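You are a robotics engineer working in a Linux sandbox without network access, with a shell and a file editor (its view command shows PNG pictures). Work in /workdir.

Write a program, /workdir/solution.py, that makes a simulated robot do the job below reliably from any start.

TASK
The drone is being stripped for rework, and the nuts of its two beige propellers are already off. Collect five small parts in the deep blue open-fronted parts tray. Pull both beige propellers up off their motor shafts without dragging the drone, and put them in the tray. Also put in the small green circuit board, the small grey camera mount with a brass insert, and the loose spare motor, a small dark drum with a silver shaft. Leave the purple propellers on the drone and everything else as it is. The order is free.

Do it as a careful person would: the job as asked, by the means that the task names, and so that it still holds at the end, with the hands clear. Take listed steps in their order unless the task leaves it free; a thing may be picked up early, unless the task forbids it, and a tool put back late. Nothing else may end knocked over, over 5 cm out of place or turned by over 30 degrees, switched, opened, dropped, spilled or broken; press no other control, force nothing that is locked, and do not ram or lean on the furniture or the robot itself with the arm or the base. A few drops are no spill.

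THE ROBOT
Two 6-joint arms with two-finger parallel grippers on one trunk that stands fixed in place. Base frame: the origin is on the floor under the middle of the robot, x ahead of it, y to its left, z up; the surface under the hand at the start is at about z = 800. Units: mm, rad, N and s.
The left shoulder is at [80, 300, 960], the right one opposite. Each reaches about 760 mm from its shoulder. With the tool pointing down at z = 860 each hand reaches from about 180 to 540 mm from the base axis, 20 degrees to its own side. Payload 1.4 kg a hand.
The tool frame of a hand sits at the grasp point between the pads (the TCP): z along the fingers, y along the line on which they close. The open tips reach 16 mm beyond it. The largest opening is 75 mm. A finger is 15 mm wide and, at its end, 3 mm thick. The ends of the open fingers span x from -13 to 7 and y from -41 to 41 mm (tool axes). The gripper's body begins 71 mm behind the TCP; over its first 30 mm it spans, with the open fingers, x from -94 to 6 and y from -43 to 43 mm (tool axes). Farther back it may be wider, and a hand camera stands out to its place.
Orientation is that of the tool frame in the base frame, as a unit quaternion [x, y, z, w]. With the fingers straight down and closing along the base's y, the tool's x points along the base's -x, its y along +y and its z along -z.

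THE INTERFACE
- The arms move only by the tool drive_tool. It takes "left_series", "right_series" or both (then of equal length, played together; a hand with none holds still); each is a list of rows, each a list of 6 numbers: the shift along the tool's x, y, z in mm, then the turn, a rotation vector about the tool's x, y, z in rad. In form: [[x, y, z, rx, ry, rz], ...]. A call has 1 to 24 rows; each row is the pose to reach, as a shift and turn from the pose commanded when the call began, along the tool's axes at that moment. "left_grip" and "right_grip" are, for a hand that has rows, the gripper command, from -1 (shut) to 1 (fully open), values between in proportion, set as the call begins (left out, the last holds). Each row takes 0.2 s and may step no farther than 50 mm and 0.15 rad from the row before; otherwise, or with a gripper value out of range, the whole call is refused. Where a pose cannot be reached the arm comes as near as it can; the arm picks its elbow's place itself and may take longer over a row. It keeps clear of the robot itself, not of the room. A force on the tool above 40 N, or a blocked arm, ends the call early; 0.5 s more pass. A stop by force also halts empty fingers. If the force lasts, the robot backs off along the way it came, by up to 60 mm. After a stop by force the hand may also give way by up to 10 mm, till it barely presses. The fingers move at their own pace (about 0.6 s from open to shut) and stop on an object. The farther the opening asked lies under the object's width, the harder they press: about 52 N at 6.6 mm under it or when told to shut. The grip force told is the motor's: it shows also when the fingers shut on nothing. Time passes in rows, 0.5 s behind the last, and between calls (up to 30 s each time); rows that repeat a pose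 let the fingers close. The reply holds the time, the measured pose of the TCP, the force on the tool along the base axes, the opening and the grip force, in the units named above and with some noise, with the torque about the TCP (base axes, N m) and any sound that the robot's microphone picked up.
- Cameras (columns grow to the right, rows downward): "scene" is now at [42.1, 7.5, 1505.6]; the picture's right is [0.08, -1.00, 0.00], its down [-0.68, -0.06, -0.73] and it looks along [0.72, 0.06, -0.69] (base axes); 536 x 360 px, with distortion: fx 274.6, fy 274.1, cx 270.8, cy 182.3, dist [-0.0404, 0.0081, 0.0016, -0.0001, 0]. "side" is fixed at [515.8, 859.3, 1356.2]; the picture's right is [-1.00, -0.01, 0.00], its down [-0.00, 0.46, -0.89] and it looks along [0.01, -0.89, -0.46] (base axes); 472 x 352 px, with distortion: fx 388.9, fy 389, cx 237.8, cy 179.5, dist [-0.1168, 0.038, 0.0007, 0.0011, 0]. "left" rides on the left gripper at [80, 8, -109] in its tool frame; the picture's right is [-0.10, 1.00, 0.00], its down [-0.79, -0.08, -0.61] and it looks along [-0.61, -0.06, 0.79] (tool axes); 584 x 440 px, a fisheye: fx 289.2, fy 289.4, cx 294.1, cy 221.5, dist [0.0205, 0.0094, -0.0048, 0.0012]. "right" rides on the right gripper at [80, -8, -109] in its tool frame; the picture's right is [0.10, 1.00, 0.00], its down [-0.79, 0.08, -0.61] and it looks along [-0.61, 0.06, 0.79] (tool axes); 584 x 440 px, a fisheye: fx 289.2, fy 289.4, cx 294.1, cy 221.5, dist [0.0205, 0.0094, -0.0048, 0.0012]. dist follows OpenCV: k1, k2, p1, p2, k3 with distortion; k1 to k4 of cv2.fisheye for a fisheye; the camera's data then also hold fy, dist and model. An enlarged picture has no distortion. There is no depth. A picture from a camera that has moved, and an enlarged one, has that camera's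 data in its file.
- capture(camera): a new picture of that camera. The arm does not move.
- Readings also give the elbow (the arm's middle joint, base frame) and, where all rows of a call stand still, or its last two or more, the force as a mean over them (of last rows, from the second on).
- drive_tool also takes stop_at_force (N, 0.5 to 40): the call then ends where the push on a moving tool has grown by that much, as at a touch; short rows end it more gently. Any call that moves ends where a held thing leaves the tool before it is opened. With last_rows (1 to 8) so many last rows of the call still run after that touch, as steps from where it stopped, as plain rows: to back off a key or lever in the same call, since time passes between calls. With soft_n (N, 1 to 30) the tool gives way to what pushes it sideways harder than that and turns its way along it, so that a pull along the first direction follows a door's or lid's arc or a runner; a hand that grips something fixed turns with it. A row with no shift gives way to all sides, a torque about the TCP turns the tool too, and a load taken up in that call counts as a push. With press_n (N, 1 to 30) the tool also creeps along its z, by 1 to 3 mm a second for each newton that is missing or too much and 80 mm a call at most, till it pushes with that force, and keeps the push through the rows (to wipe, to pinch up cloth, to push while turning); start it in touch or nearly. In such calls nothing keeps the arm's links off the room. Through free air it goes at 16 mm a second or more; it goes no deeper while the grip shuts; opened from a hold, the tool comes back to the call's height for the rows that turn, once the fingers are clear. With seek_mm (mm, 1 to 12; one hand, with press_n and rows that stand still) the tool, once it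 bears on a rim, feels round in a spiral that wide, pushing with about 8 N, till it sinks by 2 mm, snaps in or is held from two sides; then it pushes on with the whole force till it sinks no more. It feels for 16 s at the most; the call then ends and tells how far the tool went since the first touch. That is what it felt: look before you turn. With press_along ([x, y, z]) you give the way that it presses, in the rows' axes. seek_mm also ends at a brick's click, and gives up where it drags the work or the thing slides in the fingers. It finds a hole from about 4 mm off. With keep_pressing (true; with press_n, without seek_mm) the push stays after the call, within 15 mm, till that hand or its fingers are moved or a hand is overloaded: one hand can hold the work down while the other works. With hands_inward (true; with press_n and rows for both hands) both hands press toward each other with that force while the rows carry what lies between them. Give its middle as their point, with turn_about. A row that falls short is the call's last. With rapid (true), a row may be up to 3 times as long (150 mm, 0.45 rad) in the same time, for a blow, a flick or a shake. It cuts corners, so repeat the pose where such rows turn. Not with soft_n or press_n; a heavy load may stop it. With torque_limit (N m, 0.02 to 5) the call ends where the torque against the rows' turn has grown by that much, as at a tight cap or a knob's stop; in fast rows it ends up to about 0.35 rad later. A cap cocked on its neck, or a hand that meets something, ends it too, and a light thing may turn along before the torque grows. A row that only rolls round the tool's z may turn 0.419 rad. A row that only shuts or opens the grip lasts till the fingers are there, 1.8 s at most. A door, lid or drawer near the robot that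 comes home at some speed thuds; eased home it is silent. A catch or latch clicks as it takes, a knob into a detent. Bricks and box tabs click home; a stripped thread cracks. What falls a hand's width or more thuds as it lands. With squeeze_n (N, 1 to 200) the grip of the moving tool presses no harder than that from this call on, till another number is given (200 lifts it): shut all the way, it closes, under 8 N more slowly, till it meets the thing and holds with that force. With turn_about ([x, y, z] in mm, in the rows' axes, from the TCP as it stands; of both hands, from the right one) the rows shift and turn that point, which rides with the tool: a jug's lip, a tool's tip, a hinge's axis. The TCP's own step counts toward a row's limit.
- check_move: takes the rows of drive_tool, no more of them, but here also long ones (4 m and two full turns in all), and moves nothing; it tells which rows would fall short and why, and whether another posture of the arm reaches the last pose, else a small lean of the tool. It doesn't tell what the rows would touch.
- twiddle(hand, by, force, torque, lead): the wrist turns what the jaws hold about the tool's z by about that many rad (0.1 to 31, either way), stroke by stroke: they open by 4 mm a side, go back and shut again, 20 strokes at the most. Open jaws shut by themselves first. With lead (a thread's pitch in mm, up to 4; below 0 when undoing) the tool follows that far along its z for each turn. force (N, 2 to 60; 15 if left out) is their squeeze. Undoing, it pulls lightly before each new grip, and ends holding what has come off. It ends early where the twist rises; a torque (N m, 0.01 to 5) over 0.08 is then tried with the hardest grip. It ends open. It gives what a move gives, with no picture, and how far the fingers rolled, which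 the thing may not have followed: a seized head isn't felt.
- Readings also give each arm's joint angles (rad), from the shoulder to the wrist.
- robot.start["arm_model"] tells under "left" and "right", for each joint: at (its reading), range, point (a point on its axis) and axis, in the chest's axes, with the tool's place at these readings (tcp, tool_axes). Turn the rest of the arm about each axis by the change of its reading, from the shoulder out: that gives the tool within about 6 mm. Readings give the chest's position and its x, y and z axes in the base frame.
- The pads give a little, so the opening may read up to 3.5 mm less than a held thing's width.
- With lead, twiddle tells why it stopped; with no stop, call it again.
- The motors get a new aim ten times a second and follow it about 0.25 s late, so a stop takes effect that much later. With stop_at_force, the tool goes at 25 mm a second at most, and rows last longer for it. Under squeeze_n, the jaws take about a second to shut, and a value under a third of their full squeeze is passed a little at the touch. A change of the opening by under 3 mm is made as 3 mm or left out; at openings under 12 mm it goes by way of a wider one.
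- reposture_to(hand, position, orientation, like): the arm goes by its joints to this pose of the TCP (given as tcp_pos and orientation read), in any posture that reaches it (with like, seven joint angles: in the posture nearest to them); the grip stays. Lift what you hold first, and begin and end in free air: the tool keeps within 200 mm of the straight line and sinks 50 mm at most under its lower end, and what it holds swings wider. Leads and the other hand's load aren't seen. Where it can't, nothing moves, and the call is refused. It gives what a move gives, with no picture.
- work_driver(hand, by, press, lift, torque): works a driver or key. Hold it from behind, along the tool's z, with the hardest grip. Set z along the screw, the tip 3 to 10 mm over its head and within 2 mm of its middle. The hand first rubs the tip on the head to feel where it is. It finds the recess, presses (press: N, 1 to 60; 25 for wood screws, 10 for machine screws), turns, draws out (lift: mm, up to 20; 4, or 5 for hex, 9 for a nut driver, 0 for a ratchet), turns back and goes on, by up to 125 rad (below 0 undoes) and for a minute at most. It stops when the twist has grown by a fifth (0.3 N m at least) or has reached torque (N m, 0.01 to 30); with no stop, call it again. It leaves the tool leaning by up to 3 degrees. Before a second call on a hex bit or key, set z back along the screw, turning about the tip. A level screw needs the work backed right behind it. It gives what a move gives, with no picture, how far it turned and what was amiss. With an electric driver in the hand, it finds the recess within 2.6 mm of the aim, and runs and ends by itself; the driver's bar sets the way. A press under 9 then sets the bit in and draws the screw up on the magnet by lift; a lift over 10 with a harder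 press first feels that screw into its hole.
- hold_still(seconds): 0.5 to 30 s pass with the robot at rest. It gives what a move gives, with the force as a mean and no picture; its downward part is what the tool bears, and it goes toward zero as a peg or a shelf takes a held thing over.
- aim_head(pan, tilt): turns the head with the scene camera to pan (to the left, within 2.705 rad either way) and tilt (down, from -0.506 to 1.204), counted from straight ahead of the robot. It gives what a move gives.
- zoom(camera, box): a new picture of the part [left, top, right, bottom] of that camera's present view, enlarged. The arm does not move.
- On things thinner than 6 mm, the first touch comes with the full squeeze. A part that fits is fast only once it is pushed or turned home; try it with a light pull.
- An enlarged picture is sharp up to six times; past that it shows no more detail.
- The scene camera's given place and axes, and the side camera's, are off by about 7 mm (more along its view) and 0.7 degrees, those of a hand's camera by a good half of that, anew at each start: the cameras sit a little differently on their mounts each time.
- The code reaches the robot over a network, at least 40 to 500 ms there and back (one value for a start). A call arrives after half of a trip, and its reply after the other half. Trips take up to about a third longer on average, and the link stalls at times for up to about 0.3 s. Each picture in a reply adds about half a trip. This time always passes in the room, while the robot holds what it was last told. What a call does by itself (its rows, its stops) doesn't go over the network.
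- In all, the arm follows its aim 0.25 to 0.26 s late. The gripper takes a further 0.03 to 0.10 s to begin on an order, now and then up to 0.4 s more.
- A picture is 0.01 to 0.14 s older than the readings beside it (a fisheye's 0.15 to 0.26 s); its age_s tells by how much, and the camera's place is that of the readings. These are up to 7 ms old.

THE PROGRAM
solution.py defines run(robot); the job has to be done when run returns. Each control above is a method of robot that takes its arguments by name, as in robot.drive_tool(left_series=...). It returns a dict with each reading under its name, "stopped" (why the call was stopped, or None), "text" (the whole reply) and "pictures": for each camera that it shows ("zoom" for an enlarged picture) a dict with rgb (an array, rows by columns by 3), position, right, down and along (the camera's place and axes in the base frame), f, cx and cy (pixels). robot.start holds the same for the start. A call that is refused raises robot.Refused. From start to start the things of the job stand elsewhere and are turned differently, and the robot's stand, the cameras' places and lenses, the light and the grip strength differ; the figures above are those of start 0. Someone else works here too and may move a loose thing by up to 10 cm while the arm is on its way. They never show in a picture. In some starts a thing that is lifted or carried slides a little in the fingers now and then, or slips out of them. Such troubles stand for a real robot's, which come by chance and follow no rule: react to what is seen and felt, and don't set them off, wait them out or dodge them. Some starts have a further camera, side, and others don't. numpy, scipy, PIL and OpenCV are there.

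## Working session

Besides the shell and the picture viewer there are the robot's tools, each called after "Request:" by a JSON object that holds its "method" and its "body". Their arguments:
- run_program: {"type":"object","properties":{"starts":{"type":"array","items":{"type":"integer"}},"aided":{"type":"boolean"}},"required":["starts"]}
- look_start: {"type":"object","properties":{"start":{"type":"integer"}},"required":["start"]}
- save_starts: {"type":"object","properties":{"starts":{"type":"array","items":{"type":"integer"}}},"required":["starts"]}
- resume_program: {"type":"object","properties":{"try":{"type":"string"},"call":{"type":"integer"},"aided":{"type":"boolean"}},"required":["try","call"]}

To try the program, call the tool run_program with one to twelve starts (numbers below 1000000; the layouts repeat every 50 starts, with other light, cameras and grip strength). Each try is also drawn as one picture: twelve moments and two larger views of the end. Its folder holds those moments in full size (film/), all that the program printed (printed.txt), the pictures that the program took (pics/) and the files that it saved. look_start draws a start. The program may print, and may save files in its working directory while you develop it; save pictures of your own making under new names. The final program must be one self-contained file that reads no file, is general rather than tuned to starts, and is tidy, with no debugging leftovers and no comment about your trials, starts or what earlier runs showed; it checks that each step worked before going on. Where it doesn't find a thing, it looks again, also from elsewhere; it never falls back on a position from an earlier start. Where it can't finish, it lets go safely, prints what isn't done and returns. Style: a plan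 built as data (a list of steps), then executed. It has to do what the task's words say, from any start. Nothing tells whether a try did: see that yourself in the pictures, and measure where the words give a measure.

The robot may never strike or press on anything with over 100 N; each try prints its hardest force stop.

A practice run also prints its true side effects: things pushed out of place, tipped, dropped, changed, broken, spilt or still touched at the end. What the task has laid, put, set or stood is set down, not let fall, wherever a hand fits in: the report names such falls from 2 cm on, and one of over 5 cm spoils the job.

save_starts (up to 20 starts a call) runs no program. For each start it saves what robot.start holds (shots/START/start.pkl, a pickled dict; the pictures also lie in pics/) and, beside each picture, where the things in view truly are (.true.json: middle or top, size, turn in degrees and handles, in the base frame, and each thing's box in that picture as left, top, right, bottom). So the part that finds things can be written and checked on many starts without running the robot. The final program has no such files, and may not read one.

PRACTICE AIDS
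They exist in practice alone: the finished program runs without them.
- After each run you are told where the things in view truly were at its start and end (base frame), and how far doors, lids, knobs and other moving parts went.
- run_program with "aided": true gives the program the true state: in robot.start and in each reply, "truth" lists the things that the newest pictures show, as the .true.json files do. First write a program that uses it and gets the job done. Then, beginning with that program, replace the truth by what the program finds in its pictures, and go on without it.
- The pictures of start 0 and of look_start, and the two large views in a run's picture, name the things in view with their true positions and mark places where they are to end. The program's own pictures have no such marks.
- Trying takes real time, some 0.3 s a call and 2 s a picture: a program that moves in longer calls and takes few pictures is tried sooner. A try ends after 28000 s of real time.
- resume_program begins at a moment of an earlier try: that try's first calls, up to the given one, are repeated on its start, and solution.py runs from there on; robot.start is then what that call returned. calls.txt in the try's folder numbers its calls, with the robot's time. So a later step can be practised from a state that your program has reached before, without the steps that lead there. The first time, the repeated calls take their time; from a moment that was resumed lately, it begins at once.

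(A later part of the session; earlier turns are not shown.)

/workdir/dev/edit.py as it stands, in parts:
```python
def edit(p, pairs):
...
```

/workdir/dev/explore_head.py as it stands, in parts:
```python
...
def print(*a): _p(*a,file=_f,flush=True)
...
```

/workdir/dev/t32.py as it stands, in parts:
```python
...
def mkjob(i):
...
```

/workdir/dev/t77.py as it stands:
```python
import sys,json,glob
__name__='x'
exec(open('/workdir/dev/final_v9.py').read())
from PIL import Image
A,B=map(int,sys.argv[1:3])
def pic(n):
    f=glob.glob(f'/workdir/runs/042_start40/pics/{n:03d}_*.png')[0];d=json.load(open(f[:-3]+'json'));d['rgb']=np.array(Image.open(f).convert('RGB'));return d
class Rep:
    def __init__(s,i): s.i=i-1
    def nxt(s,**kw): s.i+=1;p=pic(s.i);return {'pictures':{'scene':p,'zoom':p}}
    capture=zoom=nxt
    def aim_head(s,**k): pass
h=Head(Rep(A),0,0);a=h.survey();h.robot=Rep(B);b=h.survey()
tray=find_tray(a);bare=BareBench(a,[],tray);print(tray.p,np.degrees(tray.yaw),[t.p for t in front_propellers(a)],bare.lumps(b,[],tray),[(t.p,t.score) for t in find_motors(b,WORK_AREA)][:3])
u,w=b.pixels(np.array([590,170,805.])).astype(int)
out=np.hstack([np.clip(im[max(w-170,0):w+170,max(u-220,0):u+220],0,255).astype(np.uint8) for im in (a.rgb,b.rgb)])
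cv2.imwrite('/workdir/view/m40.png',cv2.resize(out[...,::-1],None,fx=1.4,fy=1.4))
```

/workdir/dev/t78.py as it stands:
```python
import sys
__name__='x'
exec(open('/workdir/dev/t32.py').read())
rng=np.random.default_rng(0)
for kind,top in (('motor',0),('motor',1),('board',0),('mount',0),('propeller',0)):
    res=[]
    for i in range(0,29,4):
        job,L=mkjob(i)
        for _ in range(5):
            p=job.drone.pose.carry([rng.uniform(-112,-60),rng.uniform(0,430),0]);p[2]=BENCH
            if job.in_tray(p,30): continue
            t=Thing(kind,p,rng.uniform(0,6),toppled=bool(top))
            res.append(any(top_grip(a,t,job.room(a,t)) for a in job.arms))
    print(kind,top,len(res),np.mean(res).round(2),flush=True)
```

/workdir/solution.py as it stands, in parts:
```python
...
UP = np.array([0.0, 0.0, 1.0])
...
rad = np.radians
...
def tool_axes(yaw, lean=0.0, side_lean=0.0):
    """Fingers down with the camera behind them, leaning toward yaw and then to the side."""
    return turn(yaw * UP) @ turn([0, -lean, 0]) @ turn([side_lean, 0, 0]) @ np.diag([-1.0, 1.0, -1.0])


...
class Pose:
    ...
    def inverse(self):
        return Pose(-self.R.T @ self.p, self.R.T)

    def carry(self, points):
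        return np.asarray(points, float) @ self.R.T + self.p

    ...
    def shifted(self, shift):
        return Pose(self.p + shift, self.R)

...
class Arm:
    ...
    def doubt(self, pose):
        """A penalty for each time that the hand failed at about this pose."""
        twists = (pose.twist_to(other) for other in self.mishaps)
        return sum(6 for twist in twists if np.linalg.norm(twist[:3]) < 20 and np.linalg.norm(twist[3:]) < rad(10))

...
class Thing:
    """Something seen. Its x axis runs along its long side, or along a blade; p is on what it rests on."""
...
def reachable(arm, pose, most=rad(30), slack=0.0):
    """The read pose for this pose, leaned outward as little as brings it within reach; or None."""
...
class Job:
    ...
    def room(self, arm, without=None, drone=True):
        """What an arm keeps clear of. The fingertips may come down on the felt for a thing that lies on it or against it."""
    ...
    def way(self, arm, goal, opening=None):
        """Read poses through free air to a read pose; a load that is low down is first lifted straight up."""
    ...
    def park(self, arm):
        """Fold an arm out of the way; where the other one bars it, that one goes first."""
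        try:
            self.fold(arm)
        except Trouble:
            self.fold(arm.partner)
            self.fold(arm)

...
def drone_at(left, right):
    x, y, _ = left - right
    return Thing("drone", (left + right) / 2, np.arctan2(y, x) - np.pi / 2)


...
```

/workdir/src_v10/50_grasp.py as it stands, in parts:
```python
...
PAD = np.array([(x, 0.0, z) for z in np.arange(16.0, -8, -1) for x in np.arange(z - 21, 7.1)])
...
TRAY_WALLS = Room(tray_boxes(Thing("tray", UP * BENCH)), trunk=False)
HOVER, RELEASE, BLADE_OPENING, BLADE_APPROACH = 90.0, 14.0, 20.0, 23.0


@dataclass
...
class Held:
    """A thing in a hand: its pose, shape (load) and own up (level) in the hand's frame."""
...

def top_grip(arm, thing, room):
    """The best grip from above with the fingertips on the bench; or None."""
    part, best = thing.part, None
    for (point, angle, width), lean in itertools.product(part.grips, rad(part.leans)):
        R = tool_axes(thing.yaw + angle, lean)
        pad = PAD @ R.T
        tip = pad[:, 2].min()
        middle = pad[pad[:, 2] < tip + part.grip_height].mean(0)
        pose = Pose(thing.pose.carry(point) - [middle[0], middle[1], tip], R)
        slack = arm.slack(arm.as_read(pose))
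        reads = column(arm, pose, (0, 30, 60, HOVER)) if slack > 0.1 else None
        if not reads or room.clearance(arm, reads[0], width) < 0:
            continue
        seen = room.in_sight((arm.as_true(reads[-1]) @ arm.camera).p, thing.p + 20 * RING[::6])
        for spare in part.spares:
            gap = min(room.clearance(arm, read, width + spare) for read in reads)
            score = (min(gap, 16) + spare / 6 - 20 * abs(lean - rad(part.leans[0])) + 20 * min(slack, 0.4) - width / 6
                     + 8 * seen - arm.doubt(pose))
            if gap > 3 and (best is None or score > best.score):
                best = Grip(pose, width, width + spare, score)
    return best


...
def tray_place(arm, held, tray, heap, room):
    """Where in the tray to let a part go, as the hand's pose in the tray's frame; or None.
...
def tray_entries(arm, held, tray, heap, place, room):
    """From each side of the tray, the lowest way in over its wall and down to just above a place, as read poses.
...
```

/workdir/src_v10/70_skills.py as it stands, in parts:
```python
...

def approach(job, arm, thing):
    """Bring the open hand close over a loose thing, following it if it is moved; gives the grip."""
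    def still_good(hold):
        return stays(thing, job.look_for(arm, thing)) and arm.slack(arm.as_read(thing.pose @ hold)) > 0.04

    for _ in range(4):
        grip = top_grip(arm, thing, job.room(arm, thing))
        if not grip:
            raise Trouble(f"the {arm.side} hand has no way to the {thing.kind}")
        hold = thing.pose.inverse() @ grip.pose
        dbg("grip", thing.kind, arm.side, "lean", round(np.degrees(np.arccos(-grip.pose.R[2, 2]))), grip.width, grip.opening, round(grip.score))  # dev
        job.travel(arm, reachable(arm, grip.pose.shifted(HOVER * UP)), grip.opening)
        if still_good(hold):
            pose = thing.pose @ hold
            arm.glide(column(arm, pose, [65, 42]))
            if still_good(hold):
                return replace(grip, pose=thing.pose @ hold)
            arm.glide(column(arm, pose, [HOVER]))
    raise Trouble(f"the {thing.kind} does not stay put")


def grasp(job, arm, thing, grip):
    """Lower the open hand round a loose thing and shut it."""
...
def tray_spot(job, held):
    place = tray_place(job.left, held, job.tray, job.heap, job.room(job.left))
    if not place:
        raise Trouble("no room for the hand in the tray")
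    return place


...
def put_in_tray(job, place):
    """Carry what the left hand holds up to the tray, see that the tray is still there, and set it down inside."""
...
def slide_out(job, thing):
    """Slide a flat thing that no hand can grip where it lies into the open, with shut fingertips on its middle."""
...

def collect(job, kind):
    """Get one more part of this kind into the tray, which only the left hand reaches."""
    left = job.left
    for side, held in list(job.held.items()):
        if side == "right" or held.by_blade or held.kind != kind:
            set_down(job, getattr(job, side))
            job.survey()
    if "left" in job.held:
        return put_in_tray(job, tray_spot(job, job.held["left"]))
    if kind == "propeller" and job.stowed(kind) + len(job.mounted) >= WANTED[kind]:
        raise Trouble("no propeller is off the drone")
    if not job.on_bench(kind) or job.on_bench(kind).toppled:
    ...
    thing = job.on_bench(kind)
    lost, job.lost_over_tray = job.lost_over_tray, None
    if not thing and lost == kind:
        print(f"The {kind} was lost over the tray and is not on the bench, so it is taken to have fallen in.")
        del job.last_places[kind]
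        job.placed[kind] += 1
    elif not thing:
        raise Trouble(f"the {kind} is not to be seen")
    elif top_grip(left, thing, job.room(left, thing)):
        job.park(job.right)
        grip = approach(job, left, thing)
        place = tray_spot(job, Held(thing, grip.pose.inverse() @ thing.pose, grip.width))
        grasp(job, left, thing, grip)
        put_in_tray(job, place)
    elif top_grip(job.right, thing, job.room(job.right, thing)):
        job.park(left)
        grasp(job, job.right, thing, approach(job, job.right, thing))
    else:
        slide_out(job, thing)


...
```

```bash
cd /workdir && cat > dev/e11.py <<'EOF'
exec(open('/workdir/dev/edit.py').read())
edit('src/50_grasp.py',[
('''def top_grip(arm, thing, room):
    """The best grip from above with the fingertips on the bench; or None."""
    part, best = thing.part, None
    for (point, angle, width), lean in itertools.product(part.grips, rad(part.leans)):
        R = tool_axes(thing.yaw + angle, lean)
        pad = PAD @ R.T
''','''def top_grip(arm, thing, room, sides=UPRIGHT):
    """The best grip from above with the fingertips on the bench, or the lower one if the hand leans to a side; or None."""
    part, best = thing.part, None
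    for (point, angle, width), lean, side in itertools.product(part.grips, rad(part.leans), rad(sides)):
        R = tool_axes(thing.yaw + angle, lean, side)
        pad, spares = PAD @ R.T, part.spares[-1:] if side else part.spares
'''),
('''        pose = Pose(thing.pose.carry(point) - [middle[0], middle[1], tip], R)
''','''        lower_tip = tip - abs(R[2, 1]) * (width + spares[-1]) / 2
        pose = Pose(thing.pose.carry(point) - [middle[0], middle[1], lower_tip], R)
'''),
('''        for spare in part.spares:
''','''        for spare in spares:
'''),
('''                     + 8 * seen - arm.doubt(pose))
            if gap > 3 and (best is None''','''                     + 8 * seen - 20 * abs(side) - arm.doubt(pose))
            if gap > 3 and (best is None'''),
('''HOVER, RELEASE, BLADE_OPENING, BLADE_APPROACH = 90.0, 14.0, 20.0, 23.0
''','''HOVER, RELEASE, BLADE_OPENING, BLADE_APPROACH = 90.0, 14.0, 20.0, 23.0
UPRIGHT, SIDEWAYS = (0,), (-22, -16, -9, 9, 16, 22)
'''),
])
edit('src/70_skills.py',[
('''def approach(job, arm, thing):''','''def approach(job, arm, thing, sides):'''),
('''        grip = top_grip(arm, thing, job.room(arm, thing))
        if not grip:''','''        grip = top_grip(arm, thing, job.room(arm, thing), sides)
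        if not grip:'''),
('''def collect(job, kind):
    """Get one more part of this kind into the tray, which only the left hand reaches."""
    left = job.left
''','''def fetch(job, thing):
    """Put a loose thing in the tray with the left hand; failing that, take it in the right one or slide it into the open.

    A thing that cannot be slid may be gripped with the hand leaning to one side.
    """
    for sides, arm in itertools.product([UPRIGHT] if thing.part.slide_height else [UPRIGHT, SIDEWAYS], job.arms):
        if top_grip(arm, thing, job.room(arm, thing), sides):
            break
    else:
        return slide_out(job, thing)
    job.park(arm.partner)
    grip = approach(job, arm, thing, sides)
    place = tray_spot(job, Held(thing, grip.pose.inverse() @ thing.pose, grip.width)) if arm is job.left else None
    grasp(job, arm, thing, grip)
    if place:
        put_in_tray(job, place)


def collect(job, kind):
    """Get one more part of this kind into the tray, which only the left hand reaches."""
'''),
('''    elif top_grip(left, thing, job.room(left, thing)):
        job.park(job.right)
        grip = approach(job, left, thing)
        place = tray_spot(job, Held(thing, grip.pose.inverse() @ thing.pose, grip.width))
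        grasp(job, left, thing, grip)
        put_in_tray(job, place)
    elif top_grip(job.right, thing, job.room(job.right, thing)):
        job.park(left)
        grasp(job, job.right, thing, approach(job, job.right, thing))
    else:
        slide_out(job, thing)
''','''    else:
        fetch(job, thing)
'''),
])
EOF
python3 dev/e11.py && grep -n "approach(\|top_grip(" src/*.py && cat dev/lib.py | head -20 && python3 dev/final.py && python3 -m pyflakes solution.py; diff dev/final_v10.py solution.py | head -120
cat > dev/t82.py <<'EOF'
import sys,time
__name__='x'
exec(open('/workdir/dev/t32.py').read())
job,L=mkjob(0)
job.tray=Thing('tray',np.array([484.4,383.8,800.]),rad(111.5))
job.drone=drone_at(np.array([751.3,65.3,838.5]),np.array([750.2,-113.5,838.5]))
job.loose=[];job.mounted={}
for p in ([636,272],[639,272],[632,276],[630,285]):
    t=Thing('motor',np.array([*p,800.]),toppled=True);t0=time.time()
    g=top_grip(job.left,t,job.room(job.left,t),SIDEWAYS)
    print(p,g and (g.pose.p.round(),g.pose.R[:,2].round(2),g.pose.R[:,1].round(2),g.opening,round(g.score,1)),round(time.time()-t0,1))
    if g:
        h=Held(t,g.pose.inverse()@t.pose,g.width);pl=tray_place(job.left,h,job.tray,job.heap,job.room(job.left))
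        print('  place',pl and pl.p.round(),pl and len(list(tray_entries(job.left,h,job.tray,job.heap,pl,job.room(job.left)))))
        try: print('  way',len(job.way(job.left,reachable(job.left,g.pose.shifted(HOVER*UP)),g.opening)))
        except Trouble as e: print(e)
EOF
python3 dev/t82.py
```

```text
src/50_grasp.py:91:def top_grip(arm, thing, room, sides=UPRIGHT):
src/70_skills.py:12:def approach(job, arm, thing, sides):
src/70_skills.py:18:        grip = top_grip(arm, thing, job.room(arm, thing), sides)
src/70_skills.py:173:    pose = next((pose for pose in poses if top_grip(job.left, held.laid(pose), still_things)), None)
src/70_skills.py:198:        if top_grip(arm, thing, job.room(arm, thing), sides):
src/70_skills.py:203:    grip = approach(job, arm, thing, sides)
import glob,pickle,sys,json,time
_src=''.join(open(f).read() for f in sorted(glob.glob('/workdir/src/[1-8]*.py')))
exec(compile(_src,'allsrc','exec'))
open('/tmp/allsrc.py','w').write(_src)
np.set_printoptions(precision=1,suppress=True,linewidth=190)
def load(run): return pickle.load(open(run+'/log.pkl','rb'))
def save(name,rgb): cv2.imwrite('/workdir/view/'+name,np.clip(rgb,0,255).astype(np.uint8)[...,::-1])
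def truths(i):
    th={}
    for f in glob.glob(f'/workdir/shots/{i}/pics/000_*.true.json'):
        for t in json.load(open(f))['things']: th[(t['name'],tuple(t['centre']))]=t
    return [th[k] for k in sorted(th)]
class FakeRobot:
    def __init__(s,i): s.start=pickle.load(open(f'/workdir/shots/{i}/start.pkl','rb'))
def survey_of(run):
    d=pickle.load(open(run+'/survey.pkl','rb'));v=View.__new__(View);v.__dict__=d;v.pose=Pose(*d['pose']);return v
def montage(ims,cols,name='g.png',scale=1):
    H=max(i.shape[0] for i in ims);W=max(i.shape[1] for i in ims);t=[]
    for i in ims:
        c=np.zeros((H,W,3),np.uint8);c[:i.shape[0],:i.shape[1]]=np.clip(i,0,255) if i.ndim==3 else np.clip(i,0,255)[...,None];t.append(cv2.resize(c,None,fx=scale,fy=scale,interpolation=cv2.INTER_AREA if scale<1 else cv2.INTER_CUBIC))
unused: []
1917 lines; longest 147
1029a1030
> UPRIGHT, SIDEWAYS = (0,), (-22, -16, -9, 9, 16, 22)
1065,1066c1066,1067
< def top_grip(arm, thing, room):
<     """The best grip from above with the fingertips on the bench; or None."""
---
> def top_grip(arm, thing, room, sides=UPRIGHT):
>     """The best grip from above with the fingertips on the bench, or the lower one if the hand leans to a side; or None."""
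1068,1070c1069,1071
<     for (point, angle, width), lean in itertools.product(part.grips, rad(part.leans)):
<         R = tool_axes(thing.yaw + angle, lean)
<         pad = PAD @ R.T
---
>     for (point, angle, width), lean, side in itertools.product(part.grips, rad(part.leans), rad(sides)):
>         R = tool_axes(thing.yaw + angle, lean, side)
>         pad, spares = PAD @ R.T, part.spares[-1:] if side else part.spares
1073c1074,1075
<         pose = Pose(thing.pose.carry(point) - [middle[0], middle[1], tip], R)
---
>         lower_tip = tip - abs(R[2, 1]) * (width + spares[-1]) / 2
>         pose = Pose(thing.pose.carry(point) - [middle[0], middle[1], lower_tip], R)
1079c1081
<         for spare in part.spares:
---
>         for spare in spares:
1082c1084
<                      + 8 * seen - arm.doubt(pose))
---
>                      + 8 * seen - 20 * abs(side) - arm.doubt(pose))
1513c1515
< def approach(job, arm, thing):
---
> def approach(job, arm, thing, sides):
1519c1521
<         grip = top_grip(arm, thing, job.room(arm, thing))
---
>         grip = top_grip(arm, thing, job.room(arm, thing), sides)
1675a1678,1695
> def fetch(job, thing):
>     """Put a loose thing in the tray with the left hand; failing that, take it in the right one or slide it into the open.
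> 
>     A thing that cannot be slid may be gripped with the hand leaning to one side.
>     """
>     for sides, arm in itertools.product([UPRIGHT] if thing.part.slide_height else [UPRIGHT, SIDEWAYS], job.arms):
>         if top_grip(arm, thing, job.room(arm, thing), sides):
>             break
>     else:
>         return slide_out(job, thing)
>     job.park(arm.partner)
>     grip = approach(job, arm, thing, sides)
>     place = tray_spot(job, Held(thing, grip.pose.inverse() @ thing.pose, grip.width)) if arm is job.left else None
>     grasp(job, arm, thing, grip)
>     if place:
>         put_in_tray(job, place)
> 
> 
1678d1697
<     left = job.left
1697,1705d1715
<     elif top_grip(left, thing, job.room(left, thing)):
<         job.park(job.right)
<         grip = approach(job, left, thing)
<         place = tray_spot(job, Held(thing, grip.pose.inverse() @ thing.pose, grip.width))
<         grasp(job, left, thing, grip)
<         put_in_tray(job, place)
<     elif top_grip(job.right, thing, job.room(job.right, thing)):
<         job.park(left)
<         grasp(job, job.right, thing, approach(job, job.right, thing))
1707c1717
<         slide_out(job, thing)
---
>         fetch(job, thing)
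[636, 272] (array([634., 277., 828.]), array([ 0.4,  0.2, -0.9]), array([ 0.9, -0.1,  0.4]), 67.0, np.float64(9.4)) 1.2
  place [ 72. -16.  35.] 4
  way 24
[639, 272] (array([637., 277., 828.]), array([ 0.4,  0.2, -0.9]), array([ 0.9, -0.1,  0.4]), 67.0, np.float64(9.8)) 1.2
  place [ 72. -16.  35.] 4
  way 24
[632, 276] (array([629., 279., 828.]), array([ 0.3,  0.2, -0.9]), array([0.9, 0.2, 0.4]), 67.0, np.float64(-2.9)) 1.3
  place [ 72. -16.  36.] 4
  way 22
[630, 285] (array([627., 288., 828.]), array([ 0.3,  0.2, -0.9]), array([0.9, 0.2, 0.4]), 67.0, np.float64(-1.9)) 1.3
  place [ 72. -16.  36.] 4
  way 22
python3.13: No module named pyflakes
```

```bash
cd /workdir && sed -n '/^def collect/,/^# ----/p' solution.py && cp solution.py dev/final_v11.py && cp -r src src_v11 && for d in runs/044_start4*; do echo $d $(stat -c %y $d/pics/000_scene.png | cut -c12-19) $(stat -c %y $d/film.png | cut -c12-19) $(tail -1 $d/calls.txt); done; nproc
```

```text
def collect(job, kind):
    """Get one more part of this kind into the tray, which only the left hand reaches."""
    for side, held in list(job.held.items()):
        if side == "right" or held.by_blade or held.kind != kind:
            set_down(job, getattr(job, side))
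            job.survey()
    if "left" in job.held:
        return put_in_tray(job, tray_spot(job, job.held["left"]))
    if kind == "propeller" and job.stowed(kind) + len(job.mounted) >= WANTED[kind]:
        raise Trouble("no propeller is off the drone")
    if not job.on_bench(kind) or job.on_bench(kind).toppled:
        search(job, kind)
    thing = job.on_bench(kind)
    lost, job.lost_over_tray = job.lost_over_tray, None
    if not thing and lost == kind:
        print(f"The {kind} was lost over the tray and is not on the bench, so it is taken to have fallen in.")
        del job.last_places[kind]
        job.placed[kind] += 1
    elif not thing:
        raise Trouble(f"the {kind} is not to be seen")
    else:
        fetch(job, thing)


# ---------------------------------------------------------------- pulling a propeller
runs/044_start45 00:00:00 00:00:00 266 528.5 s zoom
runs/044_start46 00:00:00 00:00:00 655 1150.2 s zoom
runs/044_start47 00:00:00 00:00:00 241 446.9 s zoom
runs/044_start48 00:00:00 00:00:00 247 420.4 s zoom
runs/044_start49 00:00:00 00:00:00 270 412.4 s zoom
2
```

Request:
{"method": "run_program", "body": {"starts": [46]}}

```text
start 46: the program ran to its end; ended at 487 s after 280 calls; force stops 0; side effects: spare motor was dropped, not set down; spare motor was let fall 12 cm into its place; picture: runs/045_start46/film.png
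truly, at the start (base frame, mm): propeller middle [766.0, 68.0, 842.0], turned -90.0 degrees; parts bin middle [485.0, 398.0, 862.0], turned -160.0 degrees; propeller middle [746.0, -124.0, 842.0], turned -90.0 degrees; spare motor middle [643.0, 102.0, 802.0], turned 17.0 degrees; circuit board middle [468.0, 72.0, 801.0], turned -152.0 degrees; printed camera mount middle [547.0, -30.0, 807.0], turned -36.0 degrees; spare motor's bell middle [643.0, 102.0, 811.0], turned to -0.0 degrees (shut 0.0, open 360.0); front left motor middle [748.0, -111.0, 831.0], turned to 0.0 degrees (shut 0.0, open 360.0); circuit board middle [700.0, 390.0, 806.0], turned -82.0 degrees
truly, at the end (base frame, mm): propeller middle [465.0, 431.0, 814.0], turned 175.0 degrees; parts bin middle [485.0, 398.0, 862.0], turned -160.0 degrees; propeller middle [463.0, 427.0, 808.0], turned -179.0 degrees; spare motor middle [499.0, 503.0, 806.0], turned 178.0 degrees; circuit board middle [509.0, 336.0, 805.0], turned -70.0 degrees; printed camera mount middle [462.0, 467.0, 811.0], turned -69.0 degrees
truly, parts that move: spare motor's bell turns from 0 (shut) to 360 (open) degrees: -0 at the start, -0 to 0.7 on the way, 0.7 at the end; front left motor turns from 0 (shut) to 360 (open) degrees: 0 at the start, -15.4 to 0 on the way, -6.3 at the end; front right motor turns from 0 (shut) to 360 (open) degrees: 0 at the start, -8 to 0 on the way, -8 at the end; solder reel turns from 0 (shut) to 360 (open) degrees: -0 at the start, -0 to -0 on the way, -0 at the end; front battery strap turns from -12 (shut) to 35 (open) degrees: -0 at the start, -0.1 to -0 on the way, -0.1 at the end; rear battery strap turns from -12 (shut) to 35 (open) degrees: 0 at the start, 0 to 0 on the way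, 0 at the end; rear right motor turns from 0 (shut) to 360 (open) degrees: 0 at the start, 0 to 0 on the way, -0 at the end; brass insert slides from 0 (shut) to 5 (open) mm: 0 at the start, 0 to 0 on the way, 0 at the end
put the spare motor in the tray: stopped in row 4 (left hand): the held thing left the tool; the commanded pose is now the measured one
The motor was lost over the tray and is not on the bench, so it is taken to have fallen in.
put the camera mount in the tray: the mount is not where it was
All five parts are in the tray.
```

```bash
cd /workdir && for d in runs/04[1-5]_start*; do echo $d $(stat -c '%w | %z' $d/calls.txt | sed 's/\.[0-9]* +0000//g') $(tail -1 $d/calls.txt); done; ls -l --time-style=full-iso dev/final_v9.py dev/final_v10.py dev/t77.py dev/t78.py | cut -c30-; uptime
```

```text
runs/041_start116 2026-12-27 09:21:01 | 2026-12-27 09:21:01 660 1172.3 s zoom
runs/041_start217 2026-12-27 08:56:16 | 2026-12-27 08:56:16 255 437.0 s zoom
runs/041_start226 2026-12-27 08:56:12 | 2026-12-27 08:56:12 231 428.1 s zoom
runs/041_start235 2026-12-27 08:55:12 | 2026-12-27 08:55:12 235 402.1 s zoom
runs/041_start238 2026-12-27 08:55:08 | 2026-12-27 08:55:08 228 397.7 s zoom
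runs/041_start71 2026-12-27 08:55:40 | 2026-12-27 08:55:40 229 451.9 s zoom
runs/042_start40 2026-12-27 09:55:27 | 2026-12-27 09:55:27 437 799.8 s zoom
runs/042_start41 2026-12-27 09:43:14 | 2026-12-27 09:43:14 259 501.6 s zoom
runs/042_start42 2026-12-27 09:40:44 | 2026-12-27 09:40:44 239 401.8 s zoom
runs/042_start43 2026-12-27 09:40:12 | 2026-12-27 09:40:12 239 384.8 s zoom
runs/042_start44 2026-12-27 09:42:58 | 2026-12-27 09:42:58 252 467.4 s zoom
runs/043_start40 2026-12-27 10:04:38 | 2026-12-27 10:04:38 73 136.6 s zoom
runs/044_start45 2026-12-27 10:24:40 | 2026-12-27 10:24:40 266 528.5 s zoom
runs/044_start46 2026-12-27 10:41:55 | 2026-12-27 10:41:55 655 1150.2 s zoom
runs/044_start47 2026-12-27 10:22:36 | 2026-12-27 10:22:36 241 446.9 s zoom
runs/044_start48 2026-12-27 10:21:44 | 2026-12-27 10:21:44 247 420.4 s zoom
runs/044_start49 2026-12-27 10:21:44 | 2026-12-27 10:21:44 270 412.4 s zoom
runs/045_start46 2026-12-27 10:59:20 | 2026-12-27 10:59:20 280 486.7 s zoom
7 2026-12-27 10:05:17.767423032 +0000 dev/final_v10.py
8 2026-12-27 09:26:48.107576959 +0000 dev/final_v9.py
0 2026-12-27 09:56:37.721393779 +0000 dev/t77.py
1 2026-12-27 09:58:05.215969439 +0000 dev/t78.py
 10:59:49 up 22:43,  0 users,  load average: 0.25, 0.20, 0.25
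```

```bash
cd /workdir && for n in $(ls runs | cut -c1-3 | sort | uniq -c | awk '$1>6{print $2}'); do for d in runs/${n}_start*; do echo $d $(stat -c '%w' $d/calls.txt | cut -c12-19) $(tail -1 $d/calls.txt | cut -d' ' -f1-2); done | sort -k2; done | tail -50; ls runs | sed 's/.*start//' | sort -n | uniq | tr '\n' ' '
```

```text
runs/031_start106 04:55:00 260 440.7
runs/031_start68 04:55:16 263 495.1
runs/031_start71 04:55:18 248 485.9
runs/031_start74 04:55:50 297 528.7
runs/031_start61 04:56:02 308 488.6
runs/031_start73 04:56:33 302 556.9
runs/031_start69 04:57:11 283 564.3
runs/032_start103 05:06:04 59 119.0
runs/032_start107 05:06:24 68 129.3
runs/032_start111 05:06:40 75 138.0
runs/032_start102 05:07:01 74 148.4
runs/032_start120 05:07:24 73 143.0
runs/032_start113 05:07:26 76 153.9
runs/032_start100 05:07:36 78 165.0
runs/032_start109 05:07:41 75 171.1
runs/032_start115 05:07:44 73 172.0
runs/032_start105 05:07:44 79 164.2
runs/033_start102 05:39:02 230 397.1
runs/033_start120 05:39:16 234 397.5
runs/033_start128 05:39:23 233 409.1
runs/033_start127 05:39:59 233 426.7
runs/033_start103 05:40:33 236 438.1
runs/033_start74 05:41:32 258 472.2
runs/033_start116 05:41:56 289 505.3
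runs/033_start61 05:42:09 280 484.4
runs/033_start71 05:42:37 250 507.9
runs/033_start73 05:42:49 281 537.8
runs/033_start59 05:43:01 290 515.8
runs/033_start115 05:43:17 249 538.2
runs/035_start156 06:15:12 233 401.8
runs/035_start176 06:15:21 234 412.3
runs/035_start151 06:16:21 245 410.9
runs/035_start172 06:16:42 230 414.3
runs/035_start158 06:16:55 234 445.6
runs/035_start150 06:17:12 240 444.1
runs/035_start155 06:17:27 265 496.7
runs/035_start166 06:17:32 271 475.9
runs/035_start162 06:17:34 254 453.3
runs/035_start154 06:17:36 254 477.8
runs/035_start168 06:19:08 268 554.1
runs/035_start169 06:20:12 313 580.2
runs/036_start37 06:39:23 233 421.2
runs/036_start39 06:39:28 238 421.4
runs/036_start34 06:39:35 234 421.2
runs/036_start33 06:39:38 244 436.5
runs/036_start36 06:39:38 252 455.1
runs/036_start32 06:40:27 257 477.1
runs/036_start30 06:40:35 254 485.8
runs/036_start38 06:44:14 294 571.2
runs/036_start35 06:53:01 436 823.2
0 1 2 3 4 5 6 7 11 12 13 15 16 19 20 21 25 26 30 32 33 34 35 36 37 38 39 40 41 42 43 44 45 46 47 48 49 50 51 52 53 54 55 56 57 58 59 60 61 62 63 64 65 66 67 68 69 70 71 72 73 74 75 76 100 102 103 105 106 107 109 111 112 113 115 116 120 126 127 128 135 150 151 152 153 154 155 156 157 158 160 162 164 166 168 169 172 173 176 185 188 203 212 217 226 235 238 
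```

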